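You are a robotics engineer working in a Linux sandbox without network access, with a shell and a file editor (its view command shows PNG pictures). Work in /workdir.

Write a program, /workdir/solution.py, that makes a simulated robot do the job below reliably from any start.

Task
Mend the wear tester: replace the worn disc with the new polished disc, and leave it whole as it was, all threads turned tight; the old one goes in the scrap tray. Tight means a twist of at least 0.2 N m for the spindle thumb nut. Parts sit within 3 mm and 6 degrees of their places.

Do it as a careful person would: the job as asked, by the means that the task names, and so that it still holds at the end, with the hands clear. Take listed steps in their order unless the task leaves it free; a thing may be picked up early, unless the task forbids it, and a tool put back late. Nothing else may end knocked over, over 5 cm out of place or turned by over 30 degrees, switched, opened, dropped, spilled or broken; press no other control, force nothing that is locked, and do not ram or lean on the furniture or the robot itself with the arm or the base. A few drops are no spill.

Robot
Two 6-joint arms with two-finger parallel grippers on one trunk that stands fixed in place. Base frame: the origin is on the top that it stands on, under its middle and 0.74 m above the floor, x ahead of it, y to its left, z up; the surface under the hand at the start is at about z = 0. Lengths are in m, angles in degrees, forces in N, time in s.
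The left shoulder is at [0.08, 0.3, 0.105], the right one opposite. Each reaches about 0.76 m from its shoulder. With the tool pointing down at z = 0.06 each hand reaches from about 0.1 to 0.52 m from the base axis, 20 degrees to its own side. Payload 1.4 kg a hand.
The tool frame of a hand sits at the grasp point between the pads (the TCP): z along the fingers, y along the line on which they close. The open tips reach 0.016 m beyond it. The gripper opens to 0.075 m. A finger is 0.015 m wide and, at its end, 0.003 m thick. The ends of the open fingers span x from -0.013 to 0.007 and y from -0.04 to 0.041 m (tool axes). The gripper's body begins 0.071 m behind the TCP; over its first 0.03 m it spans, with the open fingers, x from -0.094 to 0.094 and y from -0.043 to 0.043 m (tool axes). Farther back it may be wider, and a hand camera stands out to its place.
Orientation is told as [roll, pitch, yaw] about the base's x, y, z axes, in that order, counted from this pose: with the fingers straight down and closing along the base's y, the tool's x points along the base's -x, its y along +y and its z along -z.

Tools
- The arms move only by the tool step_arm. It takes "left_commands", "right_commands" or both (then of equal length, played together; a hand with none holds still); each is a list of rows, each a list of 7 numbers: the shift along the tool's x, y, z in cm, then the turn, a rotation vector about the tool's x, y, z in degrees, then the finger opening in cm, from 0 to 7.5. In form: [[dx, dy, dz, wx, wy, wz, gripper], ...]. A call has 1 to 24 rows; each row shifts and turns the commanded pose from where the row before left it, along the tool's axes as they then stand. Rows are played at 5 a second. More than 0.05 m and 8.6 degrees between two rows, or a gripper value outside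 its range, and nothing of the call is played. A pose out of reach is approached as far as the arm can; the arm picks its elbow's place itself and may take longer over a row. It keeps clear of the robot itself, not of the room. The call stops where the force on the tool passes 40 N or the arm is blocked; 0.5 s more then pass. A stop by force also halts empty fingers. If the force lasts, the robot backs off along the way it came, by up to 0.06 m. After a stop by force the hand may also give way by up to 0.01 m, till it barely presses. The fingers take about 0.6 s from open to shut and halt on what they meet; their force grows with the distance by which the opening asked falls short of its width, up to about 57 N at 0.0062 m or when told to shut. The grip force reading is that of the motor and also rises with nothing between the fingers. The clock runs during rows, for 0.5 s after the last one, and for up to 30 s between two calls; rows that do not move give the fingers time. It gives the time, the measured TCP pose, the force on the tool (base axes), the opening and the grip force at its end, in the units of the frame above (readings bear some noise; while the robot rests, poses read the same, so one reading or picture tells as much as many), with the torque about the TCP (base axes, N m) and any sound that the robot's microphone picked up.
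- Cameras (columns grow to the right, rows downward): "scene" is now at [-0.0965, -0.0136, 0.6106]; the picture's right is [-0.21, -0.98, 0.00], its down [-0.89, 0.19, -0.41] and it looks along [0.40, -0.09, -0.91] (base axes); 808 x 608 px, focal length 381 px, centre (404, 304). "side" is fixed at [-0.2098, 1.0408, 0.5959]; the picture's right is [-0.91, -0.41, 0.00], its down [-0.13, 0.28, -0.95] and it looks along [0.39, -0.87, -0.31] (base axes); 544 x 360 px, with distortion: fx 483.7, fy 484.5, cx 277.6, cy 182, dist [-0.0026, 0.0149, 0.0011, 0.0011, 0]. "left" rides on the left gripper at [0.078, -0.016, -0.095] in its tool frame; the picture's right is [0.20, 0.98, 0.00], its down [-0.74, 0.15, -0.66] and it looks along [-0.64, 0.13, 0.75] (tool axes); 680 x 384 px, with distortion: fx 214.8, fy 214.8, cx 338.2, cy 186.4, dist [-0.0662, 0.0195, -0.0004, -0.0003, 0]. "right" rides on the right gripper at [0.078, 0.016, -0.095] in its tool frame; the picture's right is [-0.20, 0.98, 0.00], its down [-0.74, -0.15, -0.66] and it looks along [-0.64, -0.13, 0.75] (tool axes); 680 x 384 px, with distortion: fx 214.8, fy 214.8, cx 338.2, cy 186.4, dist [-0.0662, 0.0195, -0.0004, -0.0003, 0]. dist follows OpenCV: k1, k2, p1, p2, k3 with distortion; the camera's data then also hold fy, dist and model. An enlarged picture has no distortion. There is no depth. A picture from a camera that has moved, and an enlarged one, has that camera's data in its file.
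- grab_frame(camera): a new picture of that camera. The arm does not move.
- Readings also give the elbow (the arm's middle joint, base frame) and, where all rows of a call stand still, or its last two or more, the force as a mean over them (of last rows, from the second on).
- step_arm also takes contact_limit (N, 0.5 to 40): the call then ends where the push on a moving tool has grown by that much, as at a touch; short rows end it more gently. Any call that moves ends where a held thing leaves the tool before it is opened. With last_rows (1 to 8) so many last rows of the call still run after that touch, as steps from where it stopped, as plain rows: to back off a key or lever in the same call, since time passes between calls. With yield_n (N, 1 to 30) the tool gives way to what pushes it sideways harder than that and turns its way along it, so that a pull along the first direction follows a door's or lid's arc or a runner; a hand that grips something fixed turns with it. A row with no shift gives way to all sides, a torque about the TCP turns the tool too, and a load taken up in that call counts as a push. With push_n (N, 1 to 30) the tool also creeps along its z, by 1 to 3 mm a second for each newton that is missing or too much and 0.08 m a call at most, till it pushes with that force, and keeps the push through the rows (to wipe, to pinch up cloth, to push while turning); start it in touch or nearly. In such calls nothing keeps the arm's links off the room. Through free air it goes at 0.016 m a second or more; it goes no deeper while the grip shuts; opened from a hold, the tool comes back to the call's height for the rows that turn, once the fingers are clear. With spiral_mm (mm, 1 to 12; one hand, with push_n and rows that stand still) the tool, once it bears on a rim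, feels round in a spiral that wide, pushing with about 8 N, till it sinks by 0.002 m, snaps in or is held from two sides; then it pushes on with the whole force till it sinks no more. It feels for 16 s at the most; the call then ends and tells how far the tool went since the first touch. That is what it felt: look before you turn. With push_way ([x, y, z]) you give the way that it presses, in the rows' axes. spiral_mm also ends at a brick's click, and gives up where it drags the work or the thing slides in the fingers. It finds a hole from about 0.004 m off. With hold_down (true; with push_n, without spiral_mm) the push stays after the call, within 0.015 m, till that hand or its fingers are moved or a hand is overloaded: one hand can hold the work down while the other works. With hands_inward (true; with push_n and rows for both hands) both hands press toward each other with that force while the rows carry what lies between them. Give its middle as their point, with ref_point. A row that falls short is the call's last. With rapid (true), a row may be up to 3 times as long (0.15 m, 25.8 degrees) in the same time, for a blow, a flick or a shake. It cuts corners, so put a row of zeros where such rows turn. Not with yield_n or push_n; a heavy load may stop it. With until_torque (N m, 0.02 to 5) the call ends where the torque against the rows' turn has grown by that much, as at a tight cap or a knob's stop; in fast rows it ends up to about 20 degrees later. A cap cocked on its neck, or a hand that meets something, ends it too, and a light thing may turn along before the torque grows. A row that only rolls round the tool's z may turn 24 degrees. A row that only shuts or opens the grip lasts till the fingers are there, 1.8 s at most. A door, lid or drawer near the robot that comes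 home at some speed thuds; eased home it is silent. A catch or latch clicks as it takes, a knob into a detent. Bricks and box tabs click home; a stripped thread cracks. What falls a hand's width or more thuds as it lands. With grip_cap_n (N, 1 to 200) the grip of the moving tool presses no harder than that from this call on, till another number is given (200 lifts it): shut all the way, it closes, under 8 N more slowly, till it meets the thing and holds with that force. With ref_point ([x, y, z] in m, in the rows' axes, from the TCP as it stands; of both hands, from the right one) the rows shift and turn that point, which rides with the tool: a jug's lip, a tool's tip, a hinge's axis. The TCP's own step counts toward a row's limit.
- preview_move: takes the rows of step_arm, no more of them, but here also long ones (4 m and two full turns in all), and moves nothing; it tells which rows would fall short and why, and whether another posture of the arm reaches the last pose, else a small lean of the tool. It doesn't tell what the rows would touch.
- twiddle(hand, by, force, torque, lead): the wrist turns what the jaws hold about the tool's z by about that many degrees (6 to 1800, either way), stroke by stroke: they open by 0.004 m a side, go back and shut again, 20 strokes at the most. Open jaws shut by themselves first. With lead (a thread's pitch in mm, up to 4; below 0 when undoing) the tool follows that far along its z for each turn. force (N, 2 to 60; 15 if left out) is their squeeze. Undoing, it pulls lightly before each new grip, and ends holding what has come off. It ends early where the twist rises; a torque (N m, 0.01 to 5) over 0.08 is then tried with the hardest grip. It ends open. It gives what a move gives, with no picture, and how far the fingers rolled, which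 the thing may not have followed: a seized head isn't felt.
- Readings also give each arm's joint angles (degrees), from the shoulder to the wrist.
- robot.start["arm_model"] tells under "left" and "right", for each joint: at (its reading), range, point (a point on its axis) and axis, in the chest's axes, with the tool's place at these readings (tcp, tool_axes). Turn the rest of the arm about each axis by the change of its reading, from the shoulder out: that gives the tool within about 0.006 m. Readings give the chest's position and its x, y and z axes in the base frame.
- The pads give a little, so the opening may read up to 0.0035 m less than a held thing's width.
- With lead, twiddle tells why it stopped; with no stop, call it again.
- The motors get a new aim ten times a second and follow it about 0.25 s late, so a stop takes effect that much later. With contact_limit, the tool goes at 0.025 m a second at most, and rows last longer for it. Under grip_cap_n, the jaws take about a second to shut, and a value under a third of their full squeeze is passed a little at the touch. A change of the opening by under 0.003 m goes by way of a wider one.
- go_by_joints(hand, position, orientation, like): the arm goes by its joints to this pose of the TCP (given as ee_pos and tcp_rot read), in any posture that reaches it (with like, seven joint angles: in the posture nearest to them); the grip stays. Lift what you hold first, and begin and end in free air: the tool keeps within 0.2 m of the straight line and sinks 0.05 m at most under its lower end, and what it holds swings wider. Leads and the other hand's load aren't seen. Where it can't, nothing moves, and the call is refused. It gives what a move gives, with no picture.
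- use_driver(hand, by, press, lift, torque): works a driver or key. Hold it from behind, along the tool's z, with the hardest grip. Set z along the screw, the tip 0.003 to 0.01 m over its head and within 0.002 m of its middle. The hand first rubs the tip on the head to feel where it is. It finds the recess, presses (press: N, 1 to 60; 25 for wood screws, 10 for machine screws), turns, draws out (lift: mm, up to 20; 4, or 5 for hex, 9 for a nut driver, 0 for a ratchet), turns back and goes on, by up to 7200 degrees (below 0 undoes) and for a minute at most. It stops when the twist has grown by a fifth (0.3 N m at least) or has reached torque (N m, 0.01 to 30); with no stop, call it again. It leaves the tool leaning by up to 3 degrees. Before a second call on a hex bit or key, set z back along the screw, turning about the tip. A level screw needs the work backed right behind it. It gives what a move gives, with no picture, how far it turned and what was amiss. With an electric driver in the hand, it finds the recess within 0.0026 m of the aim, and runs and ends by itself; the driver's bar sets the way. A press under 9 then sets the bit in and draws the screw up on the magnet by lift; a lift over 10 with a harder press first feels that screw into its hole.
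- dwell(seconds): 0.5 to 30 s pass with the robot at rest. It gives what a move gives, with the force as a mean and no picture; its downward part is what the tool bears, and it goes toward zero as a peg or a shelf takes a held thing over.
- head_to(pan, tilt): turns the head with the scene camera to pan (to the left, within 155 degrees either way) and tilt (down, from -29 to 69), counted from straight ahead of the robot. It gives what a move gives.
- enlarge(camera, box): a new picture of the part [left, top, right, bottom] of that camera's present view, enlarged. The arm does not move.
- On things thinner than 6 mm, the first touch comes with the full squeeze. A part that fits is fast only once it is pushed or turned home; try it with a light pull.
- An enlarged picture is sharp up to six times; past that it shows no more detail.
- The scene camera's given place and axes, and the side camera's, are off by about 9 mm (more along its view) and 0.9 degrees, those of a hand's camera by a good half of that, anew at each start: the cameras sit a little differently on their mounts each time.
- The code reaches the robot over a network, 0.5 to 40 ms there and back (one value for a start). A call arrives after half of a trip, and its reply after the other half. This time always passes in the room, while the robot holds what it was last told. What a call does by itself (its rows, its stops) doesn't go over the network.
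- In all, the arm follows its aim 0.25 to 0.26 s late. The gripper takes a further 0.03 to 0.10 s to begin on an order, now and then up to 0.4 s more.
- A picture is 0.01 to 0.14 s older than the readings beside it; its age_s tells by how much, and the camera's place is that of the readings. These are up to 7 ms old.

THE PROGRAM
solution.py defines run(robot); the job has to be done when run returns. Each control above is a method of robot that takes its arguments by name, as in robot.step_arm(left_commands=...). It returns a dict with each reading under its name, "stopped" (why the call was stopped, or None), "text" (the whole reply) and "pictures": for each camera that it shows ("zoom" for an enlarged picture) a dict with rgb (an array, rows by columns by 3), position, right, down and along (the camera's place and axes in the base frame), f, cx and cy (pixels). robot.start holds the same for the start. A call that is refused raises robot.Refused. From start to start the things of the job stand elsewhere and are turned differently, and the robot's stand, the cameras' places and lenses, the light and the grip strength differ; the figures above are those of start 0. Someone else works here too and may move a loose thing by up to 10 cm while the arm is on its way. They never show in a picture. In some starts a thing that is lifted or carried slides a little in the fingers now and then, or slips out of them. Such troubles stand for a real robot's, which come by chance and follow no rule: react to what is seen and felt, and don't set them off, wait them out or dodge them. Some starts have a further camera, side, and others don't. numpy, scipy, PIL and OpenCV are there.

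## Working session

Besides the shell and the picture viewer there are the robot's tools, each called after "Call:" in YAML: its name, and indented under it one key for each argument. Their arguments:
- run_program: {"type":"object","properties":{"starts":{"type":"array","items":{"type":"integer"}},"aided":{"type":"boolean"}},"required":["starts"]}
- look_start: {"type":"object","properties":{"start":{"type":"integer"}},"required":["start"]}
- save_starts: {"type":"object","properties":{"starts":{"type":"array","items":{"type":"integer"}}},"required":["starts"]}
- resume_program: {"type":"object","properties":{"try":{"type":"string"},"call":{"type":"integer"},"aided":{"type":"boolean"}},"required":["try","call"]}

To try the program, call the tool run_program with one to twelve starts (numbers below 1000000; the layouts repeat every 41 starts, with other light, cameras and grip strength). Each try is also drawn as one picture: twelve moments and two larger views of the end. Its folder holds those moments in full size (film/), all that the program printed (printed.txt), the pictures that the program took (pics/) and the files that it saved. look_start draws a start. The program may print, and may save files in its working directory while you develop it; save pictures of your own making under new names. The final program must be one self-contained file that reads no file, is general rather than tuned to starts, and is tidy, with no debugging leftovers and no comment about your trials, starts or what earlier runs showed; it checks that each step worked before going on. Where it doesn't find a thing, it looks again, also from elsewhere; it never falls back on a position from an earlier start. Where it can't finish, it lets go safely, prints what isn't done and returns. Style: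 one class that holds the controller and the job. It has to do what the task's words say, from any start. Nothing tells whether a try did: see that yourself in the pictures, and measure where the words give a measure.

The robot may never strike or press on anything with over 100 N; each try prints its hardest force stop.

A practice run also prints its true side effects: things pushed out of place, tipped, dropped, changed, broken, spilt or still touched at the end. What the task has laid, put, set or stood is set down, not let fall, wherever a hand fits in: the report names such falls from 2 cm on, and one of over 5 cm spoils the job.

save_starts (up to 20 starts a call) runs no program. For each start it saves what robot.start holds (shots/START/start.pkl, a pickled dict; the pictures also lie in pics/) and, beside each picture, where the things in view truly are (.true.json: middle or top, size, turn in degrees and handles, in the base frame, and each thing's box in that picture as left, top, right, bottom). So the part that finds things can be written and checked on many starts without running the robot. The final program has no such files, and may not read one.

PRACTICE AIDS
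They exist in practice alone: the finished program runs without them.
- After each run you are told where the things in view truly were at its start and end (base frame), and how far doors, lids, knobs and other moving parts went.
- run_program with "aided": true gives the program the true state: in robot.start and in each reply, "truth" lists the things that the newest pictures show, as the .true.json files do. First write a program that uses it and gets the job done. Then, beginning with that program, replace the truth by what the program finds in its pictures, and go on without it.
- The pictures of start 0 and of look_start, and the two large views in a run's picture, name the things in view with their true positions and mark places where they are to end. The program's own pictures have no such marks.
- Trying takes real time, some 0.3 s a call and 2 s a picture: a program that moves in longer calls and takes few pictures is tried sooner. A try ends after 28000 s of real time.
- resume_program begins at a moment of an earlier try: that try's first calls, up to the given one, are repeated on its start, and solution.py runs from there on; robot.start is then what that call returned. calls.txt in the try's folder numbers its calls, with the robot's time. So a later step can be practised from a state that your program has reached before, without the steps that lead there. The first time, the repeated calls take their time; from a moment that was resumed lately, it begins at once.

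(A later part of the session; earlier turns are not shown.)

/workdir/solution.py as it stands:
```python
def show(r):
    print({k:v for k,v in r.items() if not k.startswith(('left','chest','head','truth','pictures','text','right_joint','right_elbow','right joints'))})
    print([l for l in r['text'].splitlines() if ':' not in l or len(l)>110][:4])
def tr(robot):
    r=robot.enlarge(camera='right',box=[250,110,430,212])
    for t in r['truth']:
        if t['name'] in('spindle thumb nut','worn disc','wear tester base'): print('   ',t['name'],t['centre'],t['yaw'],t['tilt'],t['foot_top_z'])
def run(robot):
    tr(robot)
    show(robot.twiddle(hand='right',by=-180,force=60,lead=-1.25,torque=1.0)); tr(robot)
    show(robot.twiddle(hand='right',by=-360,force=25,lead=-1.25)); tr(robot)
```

View /workdir/dev/m.png

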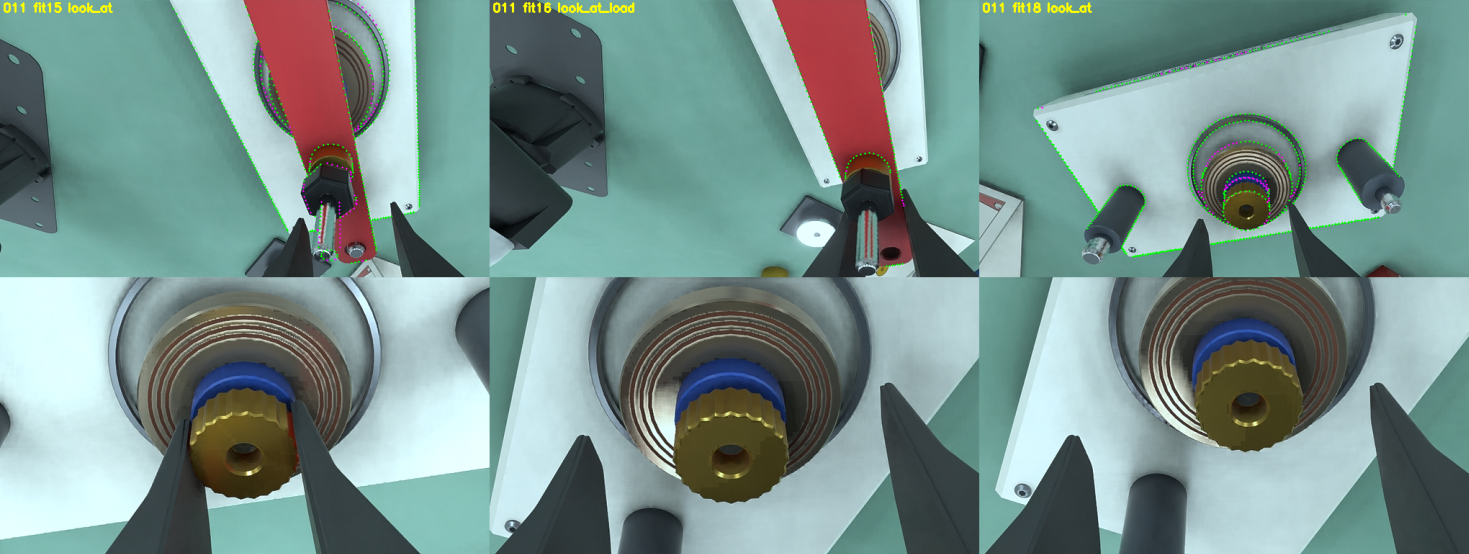

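```bash
cd /workdir; ls -la dev; wc -l dev/p*.py; cat dev/build.sh; cat dev/hook.py
```

```text
total 7508
drwxr-xr-x 2 agent agent    4096 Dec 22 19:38 .
drwxr-xr-x 8 agent agent    4096 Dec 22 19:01 ..
-rw-r--r-- 1 agent agent     700 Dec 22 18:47 G.pkl
-rw-r--r-- 1 agent agent     582 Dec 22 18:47 GF.pkl
-rw-r--r-- 1 agent agent     582 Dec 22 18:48 GF2.pkl
-rw-r--r-- 1 agent agent 3302436 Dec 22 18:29 all0.png
-rw-r--r-- 1 agent agent 3158118 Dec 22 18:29 all1.png
-rw-r--r-- 1 agent agent    3053 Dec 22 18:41 ba.py
-rw-r--r-- 1 agent agent    1847 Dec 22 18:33 ba0.py
-rwxr-xr-x 1 agent agent     445 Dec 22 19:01 build.sh
-rw-r--r-- 1 agent agent     358 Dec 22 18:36 chk.py
-rw-r--r-- 1 agent agent    1033 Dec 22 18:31 e1.py
-rw-r--r-- 1 agent agent     800 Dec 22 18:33 e2.py
-rw-r--r-- 1 agent agent    1778 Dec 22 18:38 e3.py
-rw-r--r-- 1 agent agent     698 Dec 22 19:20 ed.py
-rw-r--r-- 1 agent agent    1773 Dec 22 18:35 fing0.py
-rw-r--r-- 1 agent agent     657 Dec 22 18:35 fing1.py
-rw-r--r-- 1 agent agent    1442 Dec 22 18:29 geo.py
-rw-r--r-- 1 agent agent    4690 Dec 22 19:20 hook.py
-rw-r--r-- 1 agent agent    2343 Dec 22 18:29 kin.py
-rwxr-xr-x 1 agent agent     455 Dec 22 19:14 lg.sh
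-rw-r--r-- 1 agent agent    1384 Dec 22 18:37 load.py
-rw-r--r-- 1 agent agent  937403 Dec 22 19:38 m.png
-rwxr-xr-x 1 agent agent     101 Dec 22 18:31 mk.sh
-rw-r--r-- 1 agent agent    2626 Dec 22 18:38 mo.py
-rw-r--r-- 1 agent agent     638 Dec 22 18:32 mosaic.py
-rw-r--r-- 1 agent agent    2185 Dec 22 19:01 p1_math.py
-rw-r--r-- 1 agent agent    4338 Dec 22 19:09 p2_shapes.py
-rw-r--r-- 1 agent agent   12050 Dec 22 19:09 p3_vision.py
-rw-r--r-- 1 agent agent    6600 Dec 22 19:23 p4_things.py
-rw-r--r-- 1 agent agent    3279 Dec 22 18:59 p5_arms.py
-rw-r--r-- 1 agent agent    3960 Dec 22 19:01 p6_table.py
-rw-r--r-- 1 agent agent   28506 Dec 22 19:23 p7_job.py
-rw-r--r-- 1 agent agent   60918 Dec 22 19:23 prog.py
-rw-r--r-- 1 agent agent    1075 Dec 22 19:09 refit.py
-rw-r--r-- 1 agent agent    2601 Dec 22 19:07 sf.py
-rw-r--r-- 1 agent agent    2238 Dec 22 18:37 t1.py
-rw-r--r-- 1 agent agent    1773 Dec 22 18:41 t2.py
-rw-r--r-- 1 agent agent    2222 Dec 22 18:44 t3.py
-rw-r--r-- 1 agent agent    2517 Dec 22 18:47 t4.py
-rw-r--r-- 1 agent agent    2156 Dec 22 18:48 t5.py
-rw-r--r-- 1 agent agent     534 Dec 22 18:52 t6.py
-rw-r--r-- 1 agent agent    1417 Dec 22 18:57 t7.py
-rw-r--r-- 1 agent agent    1350 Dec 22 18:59 t8.py
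-rw-r--r-- 1 agent agent     690 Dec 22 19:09 t9.py
-rw-r--r-- 1 agent agent    1158 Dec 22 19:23 tplan.py
-rw-r--r-- 1 agent agent     864 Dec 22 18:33 vis0.py
    96 dev/p1_math.py
    82 dev/p2_shapes.py
   224 dev/p3_vision.py
   115 dev/p4_things.py
    59 dev/p5_arms.py
    77 dev/p6_table.py
   536 dev/p7_job.py
  1189 dev/prog.py
  2378 total
#!/bin/bash
# build.sh            -> solution.py with the dev hook; build.sh final -> without; extra args: python lines appended
cd /workdir/dev; cat p1_math.py p2_shapes.py p3_vision.py p4_things.py p5_arms.py p6_table.py p7_job.py > /workdir/dev/prog.py
if [ "$1" = final ]; then cp prog.py ../solution.py; else cat prog.py hook.py > ../solution.py; for l in "$@"; do echo "$l" >> ../solution.py; done; fi
python3 -m py_compile ../solution.py


# ================================================================ DEV HOOK (not in the final program)
import pickle as _pk, time as _tm, traceback as _tb, sys as _sys


class _Spy:
    def __init__(s, r): s._r = r; s.n = 0; s.start = r.start; s.Refused = r.Refused; s.truth = {t['name']: t for t in r.start.get('truth', [])}; s.last = r.start; s.t = 0
    def __getattr__(s, k):
        f = getattr(s._r, k)
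        def g(**kw):
            rep = f(**kw); s.n += 1
            for t in rep.get('truth', []): s.truth[t['name']] = t
            if 'time_s' in rep: s.t = rep['time_s']
            if 'right_ee_pos' in rep: s.last = rep
            ex = {a: b for a, b in rep.items() if not a.startswith(('left_', 'right_', 'chest', 'head', 'time', 'text', 'truth', 'pictures', 'stopped', 'right joints', 'left joints'))}
            if k in ('step_arm', 'twiddle', 'dwell') and (rep.get('stopped') or ex or k != 'step_arm'):
                h = kw.get('hand') or ('left' if 'left_commands' in kw else 'right')
                _log(f"  #{s.n} {k} {({a: b for a, b in kw.items() if 'commands' not in a})} STOP {rep.get('stopped')} {ex} F{rep[h + '_force']} M{rep[h + '_ft_torque']} gap {rep[h + '_finger_gap']}")
            return rep
        return g


_lines = []
def _log(t): _lines.append(t)
def _v(d): return '[%s|%s]' % (' '.join('%.1f' % x for x in np.asarray(d[:3]) * 1e3), ' '.join('%.1f' % x for x in np.asarray(d[3:]) / DEG))


class Dev(WearTesterRepair):
    fits = []
    def names(s, bodies):
        out = []
        for solids, T in bodies:
            n = [k for k, t in THINGS.items() if t.solids is solids]
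            out.append((n[0] if n else 'TABLE' if solids is TABLE[0] else [h.gap for h in s.hands if solids[0] is finger_solids(h.gap)[0]][0], T))
        return out
    def picture(s, camera, box=None):
        p = super().picture(camera, box); s.picno = (s.robot.n, camera if box is None else 'zoom', camera); return p
    def fit(s, view, bodies, others, pivot, sigma, search, spacing=2.5 * MM):
        f = super().fit(view, bodies, others, pivot, sigma, search, spacing); who = _sys._getframe(1).f_code.co_name
        b = s.names(bodies)
        s.fits.append(dict(pic=s.picno, who=who, pose=view.pose, bodies=b, others=s.names(others), pivot=pivot, sigma=sigma, search=search, spacing=spacing, motion=f.motion, share=f.share, count=f.count, reads={h.name: h.read for h in s.hands}, truth=dict(s.robot.truth)))
        _log(f'  #{s.picno[0]} fit{len(s.fits) - 1} {who} {[n for n, _ in b if isinstance(n, str)][-2:]} d{_v(f.d)} share {f.share:.2f} n {f.count} merit {f.merit:.2f}')
        return f
    def descend(s, hand, goal, *a, **k):
        n = s.robot.n; m = super().descend(hand, goal, *a, **k)
        _log(f"  #{s.robot.n} descend z {goal[2, 3] * 1e3:.1f} calls {s.robot.n - n} miss{_v(m)} trim{_v(hand.trim)} F{s.robot.last[hand.name + '_force']}"); return m
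    def touch_down(s, hand, goal, *a):
        h = super().touch_down(hand, goal, *a); _log(f'  #{s.robot.n} touch high {h * 1e3:.1f} off{_v(difference(s.pose(hand), goal))}'); return h
    def set_fingers(s, hand, o):
        super().set_fingers(hand, o); _log(f"  #{s.robot.n} fingers {o * 1e3:.0f} gap {hand.gap * 1e3:.1f} force {s.robot.last[hand.name + '_grasp_force']} F{s.robot.last[hand.name + '_force']}")
    def travel(s, hand, goal):
        t = _tm.process_time(); super().travel(hand, goal); _log(f'  #{s.robot.n} travel {hand.name} {np.round(polar(hand.arm, goal) * (1, 1e3, 1e3, 1, 1, 1)).astype(int)} cpu {_tm.process_time() - t:.1f}')
    def plan_grasp(s, *a):
        p = super().plan_grasp(*a); _log(f'  plan merit {p[0]:.1f} {p[1].name} {np.round(polar(p[1].arm, s.where(a[0]) @ p[2]) * (1, 1e3, 1e3, 1, 1, 1)).astype(int)}'); return p
    def transfer(s, name, target):
        _log(f'== {name} -> {target} #{s.robot.n} t={s.robot.t}')
        _pk.dump(({k: v for k, v in vars(s).items() if k != 'robot'}, STEPS.index((name, target))), open(f'state_{s.robot.n}.pkl', 'wb'))
        if (name, target) == STOP_AT: raise SystemExit
        return super().transfer(name, target)


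RESUME, STOP_AT = None, None


def run(robot):
    spy = _Spy(robot); k = 0
    if RESUME:
        job = Dev.__new__(Dev); st, k = _pk.load(open(RESUME, 'rb')); vars(job).update(st); job.robot = spy; spy.n = int(RESUME.split('_')[-1][:-4])
    else: job = Dev(spy)
    try: job.run(STEPS[k:])
    except SystemExit: pass
    except Exception: _log(_tb.format_exc()[-900:]); print(_tb.format_exc().splitlines()[-1])
    open('log.txt', 'w').write('\n'.join(_lines) + '\n'); _pk.dump(job.fits, open('fits.pkl', 'wb'))
    print('calls', spy.n, 't', spy.t, 'cpu %.0f' % _tm.process_time())
```

```bash
cd /workdir/dev; cat p1_math.py p2_shapes.py p3_vision.py
```

```text
from functools import lru_cache
from types import SimpleNamespace as NS

import cv2
import numpy as np
from scipy.ndimage import distance_transform_edt, gaussian_filter1d, maximum_filter
from scipy.spatial import ConvexHull
from scipy.spatial.transform import Rotation

MM = 1e-3
DEG = np.pi / 180
UP = np.array([0.0, 0.0, 1.0])
FINGERS_DOWN = np.diag([-1.0, 1.0, -1.0, 1.0])


# ---------------------------------------------------------------- poses (4 x 4 matrices)

def shift(x=0.0, y=0.0, z=0.0):
    T = np.eye(4)
    T[:3, 3] = x, y, z
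    return T


def turn(x=0.0, y=0.0, z=0.0):
    """Pose from a rotation vector in degrees."""
    return motion([0, 0, 0, x * DEG, y * DEG, z * DEG])


def motion(d):
    """Pose from a shift (m) and a rotation vector (rad)."""
    T = shift(*d[:3])
    T[:3, :3] = cv2.Rodrigues(np.array(d[3:], float))[0]
    return T


def rotvec(T):
    return Rotation.from_matrix(T[:3, :3]).as_rotvec()


def inv(T):
    out = np.eye(4)
    out[:3, :3] = T[:3, :3].T
    out[:3, 3] = -T[:3, :3].T @ T[:3, 3]
    return out


def carry(T, points):
    return np.asarray(points) @ T[:3, :3].T + T[:3, 3]


def at(T, position):
    """The orientation of T at another position."""
    out = T.copy()
    out[:3, 3] = position
    return out


def raised(T, height):
    return shift(z=height) @ T


def unit(v):
    return v / np.maximum(np.linalg.norm(v, axis=-1, keepdims=True), 1e-12)


def wrap(angle, period=360.0):
    return (angle + period / 2) % period - period / 2


def yaw_of(T):
    return np.arctan2(T[1, 0], T[0, 0]) / DEG


def tilt_of(T):
    return np.arccos(np.clip(T[2, 2], -1, 1)) / DEG


def upright(T, height):
    """T stood upright at this height."""
    return shift(T[0, 3], T[1, 3], height) @ turn(z=yaw_of(T))


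def difference(A, B):
    """The shift and rotation vector, in base axes, that lead from B to A."""
    return np.r_[A[:3, 3] - B[:3, 3], rotvec(A @ inv(B))]


def nudged(T, d):
    return at(motion(d) @ T, T[:3, 3] + d[:3])


def blend(A, B, s):
    """The pose a share s of the way from A to B."""
    T = A @ motion(np.r_[0, 0, 0, s * rotvec(inv(A) @ B)])
    return at(T, A[:3, 3] + s * (B[:3, 3] - A[:3, 3]))


# ---------------------------------------------------------------- shapes (given in mm)

GREEN, WHITE, RED, PALE = (135, 170, 145), (230, 226, 216), (200, 38, 46), (160, 170, 160)
YELLOW, BLUE, BRASS = (232, 190, 35), (32, 52, 140), (175, 135, 50)
DARK, BROWN, STRIPE, METAL = (62, 62, 66), (135, 100, 80), (25, 95, 70), (np.nan,) * 3


def solid(corners, colour, lines=(), rings=(), barrel=None, wire=0.0, outline_only=False):
    """A convex body and those of its edges that are looked for. With no corners it is a mere
    mark, or a wire of the given radius."""
    corners = np.array(corners, float).reshape(-1, 3) * MM
    planes = np.unique(ConvexHull(corners).equations.round(7), axis=0) if len(corners) else None
    return NS(corners=corners, planes=planes, colour=np.array(colour, float), wire=wire * MM,
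              outline_only=outline_only, lines=[np.array(line, float) * MM for line in lines],
              rings=[np.array(ring, float) * MM for ring in rings],
              barrel=None if barrel is None else np.array(barrel, float) * MM)


def cylinder(radius, z0, z1, colour, x=0.0, edges='top foot side', bevel=0.0, outline_only=False):
    """An upright cylinder; its rims are taken at the middle of their bevel."""
    rim, foot, top = radius - bevel / 2, z0 + bevel / 2, z1 - bevel / 2
    corners = [(x + rim * np.cos(a), rim * np.sin(a), z) for a in np.arange(32) * np.pi / 16 for z in (foot, top)]
    rings = [(x, 0, z, rim) for name, z in (('foot', foot), ('top', top)) if name in edges]
    barrel = (x, radius, radius, z0 + bevel, z1 - bevel) if 'side' in edges else None
    return solid(corners, colour, rings=rings, barrel=barrel, outline_only=outline_only)


def cone(r0, z0, r1, z1, colour):
    """An upright cone from radius r0 at z0 to a blunt tip of radius r1 at z1."""
    corners = [(r * np.cos(a), r * np.sin(a), z) for a in np.arange(16) * np.pi / 8 for r, z in ((r0, z0), (r1, z1))]
    return solid(corners, colour, rings=[(0, 0, z1, r1)], barrel=(0, r0, r1, z0, z1))


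def block(x0, x1, y0, y1, z0, z1, colour, corner=0.0, bevel=0.0, edges=True):
    """An upright box whose upright edges are cut by corner and whose level ones by bevel."""
    levels = [(z0, bevel), (z0 + bevel, 0), (z1 - bevel, 0), (z1, bevel)] if bevel else [(z0, 0), (z1, 0)]
    lines = []
    for z, inset in levels:
        lines += [[(x0 + corner, y, z), (x1 - corner, y, z)] for y in (y0 + inset, y1 - inset)]
        lines += [[(x, y0 + corner, z), (x, y1 - corner, z)] for x in (x0 + inset, x1 - inset)]
    return solid(lines, colour, lines if edges else (), outline_only=bevel > 0)



def hexagon(across, z0, z1, colour):
    """An upright six-sided prism with two flats facing along y."""
    rim = [(across / 3 ** 0.5 * np.cos(a), across / 3 ** 0.5 * np.sin(a)) for a in np.arange(7) * np.pi / 3]
    lines = [[(*a, z), (*b, z)] for a, b in zip(rim, rim[1:]) for z in (z0, z1)]
    return solid(lines, colour, lines + [[(*a, z0), (*a, z1)] for a in rim[1:]], outline_only=True)


def corners_of(bodies):
    return np.vstack([carry(T, solid.corners) for solids, T in bodies for solid in solids])


def surface_points(solids, spacing):
    """Points spread over the faces of the solids."""
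    clouds = []
    for corners in (s.corners for s in solids if len(s.corners)):
        for a, b, c in corners[ConvexHull(corners).simplices]:
            n = int(max(np.linalg.norm(b - a), np.linalg.norm(c - a), np.linalg.norm(c - b)) / spacing) + 1
            u, v = np.triu_indices(n + 1)
            clouds.append(a + np.outer(u / n, b - a) + np.outer(1 - v / n, c - a))
    points = np.vstack(clouds)
    return points[np.unique((points / spacing).round(), axis=0, return_index=True)[1]]


def distance_to_bodies(points, bodies):
    """Each point's distance to the nearest solid (a lower bound, negative inside)."""
    nearest = np.full(len(points), np.inf)
    for solids, T in bodies:
        local = carry(inv(T), points)
        for solid in solids:
            if solid.planes is not None:
                nearest = np.minimum(nearest, (solid.planes[:, :3] @ local.T + solid.planes[:, 3:]).max(0))
    return nearest


def distance_to_segment(points, a, b):
    s = np.clip((points - a) @ (b - a) / max((b - a) @ (b - a), 1e-9), 0, 1)
    return np.linalg.norm(points - a - np.outer(s, b - a), axis=1)

# ---------------------------------------------------------------- fitting shapes to pictures

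def make_view(picture, pose=None):
    """A picture with its lens; pose is the camera's (x right, y down, z along the view)."""
    if pose is None:
        axes = np.array([picture['right'], picture['down'], picture['along']]).T
        pose = shift(*picture['position'])
        pose[:3, :3] = Rotation.from_matrix(axes).as_matrix()
    rgb = np.asarray(picture['rgb'], np.float32)
    return NS(rgb=rgb, pose=pose, dist=picture.get('dist'), size=np.array(rgb.shape[1::-1]),
              f=np.array([picture['f'], picture.get('fy', picture['f'])]),
              c=np.array([picture['cx'], picture['cy']]) - 0.5)


def project(view, points):
    local = carry(inv(view.pose), points)
    xy = local[..., :2] / np.maximum(local[..., 2:], MM)
    if view.dist is not None:
        k1, k2, p1, p2, k3 = view.dist
        x, y = xy[..., 0], xy[..., 1]
        r2 = np.minimum(x * x + y * y, 6.0)
        gain = 1 + r2 * (k1 + r2 * (k2 + r2 * k3))
        xy = np.stack([x * gain + 2 * p1 * x * y + p2 * (r2 + 2 * x * x),
                       y * gain + 2 * p2 * x * y + p1 * (r2 + 2 * y * y)], -1)
    return xy * view.f + view.c


def in_picture(view, pixels, margin=0.0):
    return np.all((pixels >= margin) & (pixels <= view.size - 1 - margin), -1)


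def back_project(view, pixels, height):
    """Where the rays through these pixels meet a level plane."""
    xy = (np.asarray(pixels, float).reshape(-1, 2) - view.c) / view.f
    if view.dist is not None:
        xy = cv2.undistortPoints(xy[:, None], np.eye(3), np.array(view.dist, float))[:, 0]
    rays = np.c_[xy, np.ones(len(xy))] @ view.pose[:3, :3].T
    eye = view.pose[:3, 3]
    return eye + rays * ((height - eye[2]) / np.minimum(rays[:, 2], -1e-6))[:, None]


def sample(image, pixels):
    grid = np.asarray(pixels, np.float32).reshape(len(pixels), -1, 2)
    values = cv2.remap(image, grid, None, cv2.INTER_LINEAR, borderMode=cv2.BORDER_REPLICATE)
    return values.reshape(np.shape(pixels)[:-1] + image.shape[2:])


def cast(bodies, eye, points, grow=0.0):
    """For rays from the eye through the points: the first hit (1 = at the point) and its colour."""
    first = np.full(len(points), np.inf)
    colour = np.full((len(points), 3), np.nan)
    for solids, T in bodies:
        origin = carry(inv(T), eye)
        rays = carry(inv(T), points) - origin
        for solid in solids:
            if solid.planes is None:
                continue
            slope = rays @ solid.planes[:, :3].T
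            outside = solid.planes[:, :3] @ origin + solid.planes[:, 3] - grow
            t = -outside / np.where(np.abs(slope) < 1e-12, 1e-12, slope)
            entries = np.where(slope < 0, t, -np.inf)
            enter, leave = entries.max(1), np.where(slope < 0, np.inf, t).min(1)
            hit = (enter < leave) & (enter > 0) & (enter < first)
            facing_up = solid.planes[entries[hit].argmax(1), :3] @ T[2, :3]
            first[hit] = enter[hit]
            colour[hit] = np.outer(0.75 + 0.25 * np.maximum(facing_up, 0), solid.colour)
    return first, colour


def contours(bodies, eye, spacing):
    """Points and tangents along the bodies' edges and silhouettes, and each point's solid."""
    points, tangents, owners = [], [], []
    for solids, T in bodies:
        origin = carry(inv(T), eye)
        for solid in solids:
            lines, curves = list(solid.lines), []
            if solid.barrel is not None:
                x, r0, r1, z0, z1 = solid.barrel
                away = origin[:2] - (x, 0)
                radius = r0 + (r1 - r0) * (origin[2] - z0) / (z1 - z0)
                spread = np.arccos(np.clip(radius / max(np.linalg.norm(away), 1e-9), -1, 1))
                for a in np.arctan2(away[1], away[0]) + np.array([spread, -spread]):
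                    lines.append(np.array([(x + r * np.cos(a), r * np.sin(a), z) for r, z in ((r0, z0), (r1, z1))]))
            for a, b in lines:
                n = max(int(np.linalg.norm(b - a) / spacing + 0.37), 1)
                curves.append((a + np.outer((np.arange(n) + 0.75) / (n + 0.5), b - a), np.tile(unit(b - a), (n, 1))))
            for x, y, z, radius in solid.rings:
                n = max(int(2 * np.pi * radius / spacing + 0.37), 12)
                cos, sin = np.cos(np.arange(n) * 2 * np.pi / n), np.sin(np.arange(n) * 2 * np.pi / n)
                curves.append((np.c_[x + radius * cos, y + radius * sin, np.full(n, z)], np.c_[-sin, cos, 0 * cos]))
            for curve, tangent in curves:
                for side in (1, -1) if solid.wire else (1,):
                    outward = unit(np.cross(side * tangent, curve - origin))
                    points.append(carry(T, curve + solid.wire * outward))
                    tangents.append(side * tangent @ T[:3, :3].T)
                    owners += [solid] * len(curve)
    return np.vstack(points), np.vstack(tangents), owners


def visible_edges(view, bodies, others, spacing):
    """Edge points of the bodies that this view shows, with the change of colour across each."""
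    eye, scene = view.pose[:3, 3], bodies + others
    points, tangents, owners = contours(bodies, eye, spacing)
    ahead = (points - eye) @ view.pose[:3, 2] > 0.02
    index = np.flatnonzero(ahead & in_picture(view, project(view, points), 3))
    wire = np.array([owners[i].wire for i in index])
    clearance = (cast(scene, eye, points[index], -0.35 * MM)[0] - 1) * np.linalg.norm(points[index] - eye, axis=1)
    index = index[clearance > -2 * wire]
    points, across = points[index], unit(np.cross(tangents[index], points[index] - eye))
    pixels = project(view, points)
    along = unit(project(view, points + 0.1 * MM * tangents[index]) - pixels)
    normal = np.c_[-along[:, 1], along[:, 0]]
    normal *= np.sign(np.sum(normal * (project(view, points + MM * across) - pixels), 1))[:, None]
    (far_a, colour_a), (far_b, colour_b) = (cast(scene, eye, points + side * 0.8 * MM * across) for side in (-1, 1))
    far_a, far_b = ((far - 1) * np.linalg.norm(points - eye, axis=1) for far in (far_a, far_b))
    keep = np.minimum(far_a, far_b) > -9 * MM
    for k, i in enumerate(index):
        if owners[i].wire:
            colour_a[k] = owners[i].colour
        elif owners[i].planes is None:
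            colour_a[k] = np.nan
        elif owners[i].outline_only:
            keep[k] &= np.ptp(np.nan_to_num(unit(np.array([colour_a[k], colour_b[k]]))), axis=0).max() > 1e-6
    change = colour_b - colour_a
    keep &= ~(np.linalg.norm(change, axis=1) < 12)
    return NS(index=index[keep], points=points[keep], pixels=pixels[keep], normal=normal[keep],
              along=along[keep], change=unit(change[keep]))


def edge_strength(gradient, change):
    """How well colour gradients (edge, place, rgb) match the expected changes; 0 to 1."""
    size = np.linalg.norm(gradient, axis=-1)
    signed = np.sum(gradient * change[:, None], -1)
    signed = np.where(signed > 0.45 * size, signed, 0.0)
    strength = np.where(np.isnan(change[:, :1]), 0.6 * size, signed)
    return strength / (strength + 12.0)


def match_edges(view, edges, reach):
    """Pixel offset along each normal to the best picture edge, and that edge's strength."""
    steps = np.arange(-reach - 3, reach + 3.01, 0.5)
    line = edges.pixels[:, None] + steps[:, None] * edges.normal[:, None]
    profile = sum(sample(view.rgb, line + k * edges.along[:, None]) for k in (-1.5, 0, 1.5)) / 3
    strength = edge_strength(2 * gaussian_filter1d(profile, 1.6, axis=1, order=1), edges.change)
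    left, mid, right = strength[:, :-2], strength[:, 1:-1], strength[:, 2:]
    peaks = (mid > left) & (mid >= right) & (mid > 0.17) & (np.abs(steps[1:-1]) <= reach)
    merit = peaks * mid * np.exp(-0.5 * (steps[1:-1] / (0.7 * reach)) ** 2)
    rows, best = np.arange(len(merit)), merit.argmax(1)
    a, b, c = left[rows, best], mid[rows, best], right[rows, best]
    fine = np.clip(0.25 * (a - c) / np.minimum(a - 2 * b + c, -1e-9), -0.25, 0.25)
    return steps[1:-1][best] + fine, np.where(merit[rows, best] > 0, b, 0.0)


def likely_shifts(view, edges, reach, count):
    """The picture shifts, up to reach pixels, at which the expected edges show best."""
    pick = np.linspace(0, len(edges.pixels) - 1, min(len(edges.pixels), 260)).astype(int)
    step = max(reach / 16, 1.0)
    soft = cv2.GaussianBlur(view.rgb, (0, 0), step)
    span = np.arange(-reach, reach + 0.01, step)
    grid = np.stack(np.meshgrid(span, span), -1).reshape(-1, 2)
    spots, reach_out = edges.pixels[pick, None] + grid, step * edges.normal[pick, None]
    gradient = (sample(soft, spots + reach_out) - sample(soft, spots - reach_out)) / 2
    score = edge_strength(gradient, edges.change[pick]).mean(0).reshape(len(span), -1)
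    peaks = np.flatnonzero((score == maximum_filter(score, 5)) & (score > 0.75 * score.max()))
    return grid[peaks[np.argsort(-score.ravel()[peaks])][:count]]


def pixel_jacobian(view, points, pivot):
    """Pixels per small motion of the points, the motion given in the pivot's frame."""
    base = project(view, points)
    moved = [carry(pivot @ motion(1e-5 * e) @ inv(pivot), points) for e in np.eye(6)]
    return np.stack([(project(view, m) - base) / 1e-5 for m in moved], -1)


def fit_shapes(views, bodies, others, pivot, sigma, search, spacing=2.5 * MM):
    """Moves the bodies as one until their edges lie on those in the views.

    sigma is the expected error (3 shifts, 3 turns in the pivot's frame) and search the farthest
    that an edge may be off (m). Gives the motion, the share of edges found and their number.
    """
    prior = np.diag(1 / np.square(sigma))

    def moved(d):
        D = pivot @ motion(d) @ inv(pivot)
        return D, [(solids, D @ T) for solids, T in bodies]

    def refine(d, reaches):
        for reach in reaches:
            D, now = moved(d)
            rows, offsets, strengths = [np.zeros((0, 6))], [[]], [[]]
            for view in views:
                edges = visible_edges(view, now, others, spacing)
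                if len(edges.points):
                    scale = max(view.f[0] / np.median(np.linalg.norm(edges.points - view.pose[:3, 3], axis=1))
                                * 0.55 * MM, 1.0)
                    offset, strength = match_edges(view, edges, reach * scale)
                    J = pixel_jacobian(view, edges.points, at(pivot, carry(D, pivot[:3, 3])))
                    rows.append(np.einsum('ni,nij->nj', edges.normal, J) / np.sqrt(scale))
                    offsets.append(offset / np.sqrt(scale))
                    strengths.append(strength)
            J, offset, strength = np.vstack(rows), np.concatenate(offsets), np.concatenate(strengths)
            step = np.zeros(6)
            for width in np.array([1.6, 1.2, 0.9, 0.7, 0.7]) * reach:
                weight = strength * np.maximum(1 - ((offset - J @ step) / width) ** 2, 0) ** 2
                information = J.T @ (weight[:, None] * J) + prior
                step = np.linalg.solve(information, J.T @ (weight * offset) - prior @ d)
            d = np.r_[d[:3] + step[:3], rotvec(motion(step) @ motion(d))]
        good = (strength > 0) & (np.abs(offset - J @ step) < 1.0)
        return NS(d=d, motion=moved(d)[0], count=int(good.sum()), share=good.sum() / max(len(good), 1),
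                  merit=weight.sum() / (len(good) + 20), spread=np.sqrt(np.diag(np.linalg.inv(information))))

    view = views[0]
    edges = visible_edges(view, bodies, others, spacing)
    starts = [np.zeros(6)]
    if len(edges.points) >= 8:
        reach = search * view.f[0] / np.median(np.linalg.norm(edges.points - view.pose[:3, 3], axis=1))
        if reach > 4:
            J = pixel_jacobian(view, edges.points, pivot)
            gain = np.linalg.solve(np.einsum('nij,nik->jk', J, J) / len(J) + prior, J.mean(0).T)
            starts = [gain @ s for s in likely_shifts(view, edges, reach, 3)] or starts
    best = max((refine(d, (7, 5, 3.5)) for d in starts), key=lambda found: found.merit)
    return refine(best.d, (3, 2.5, 2))
```

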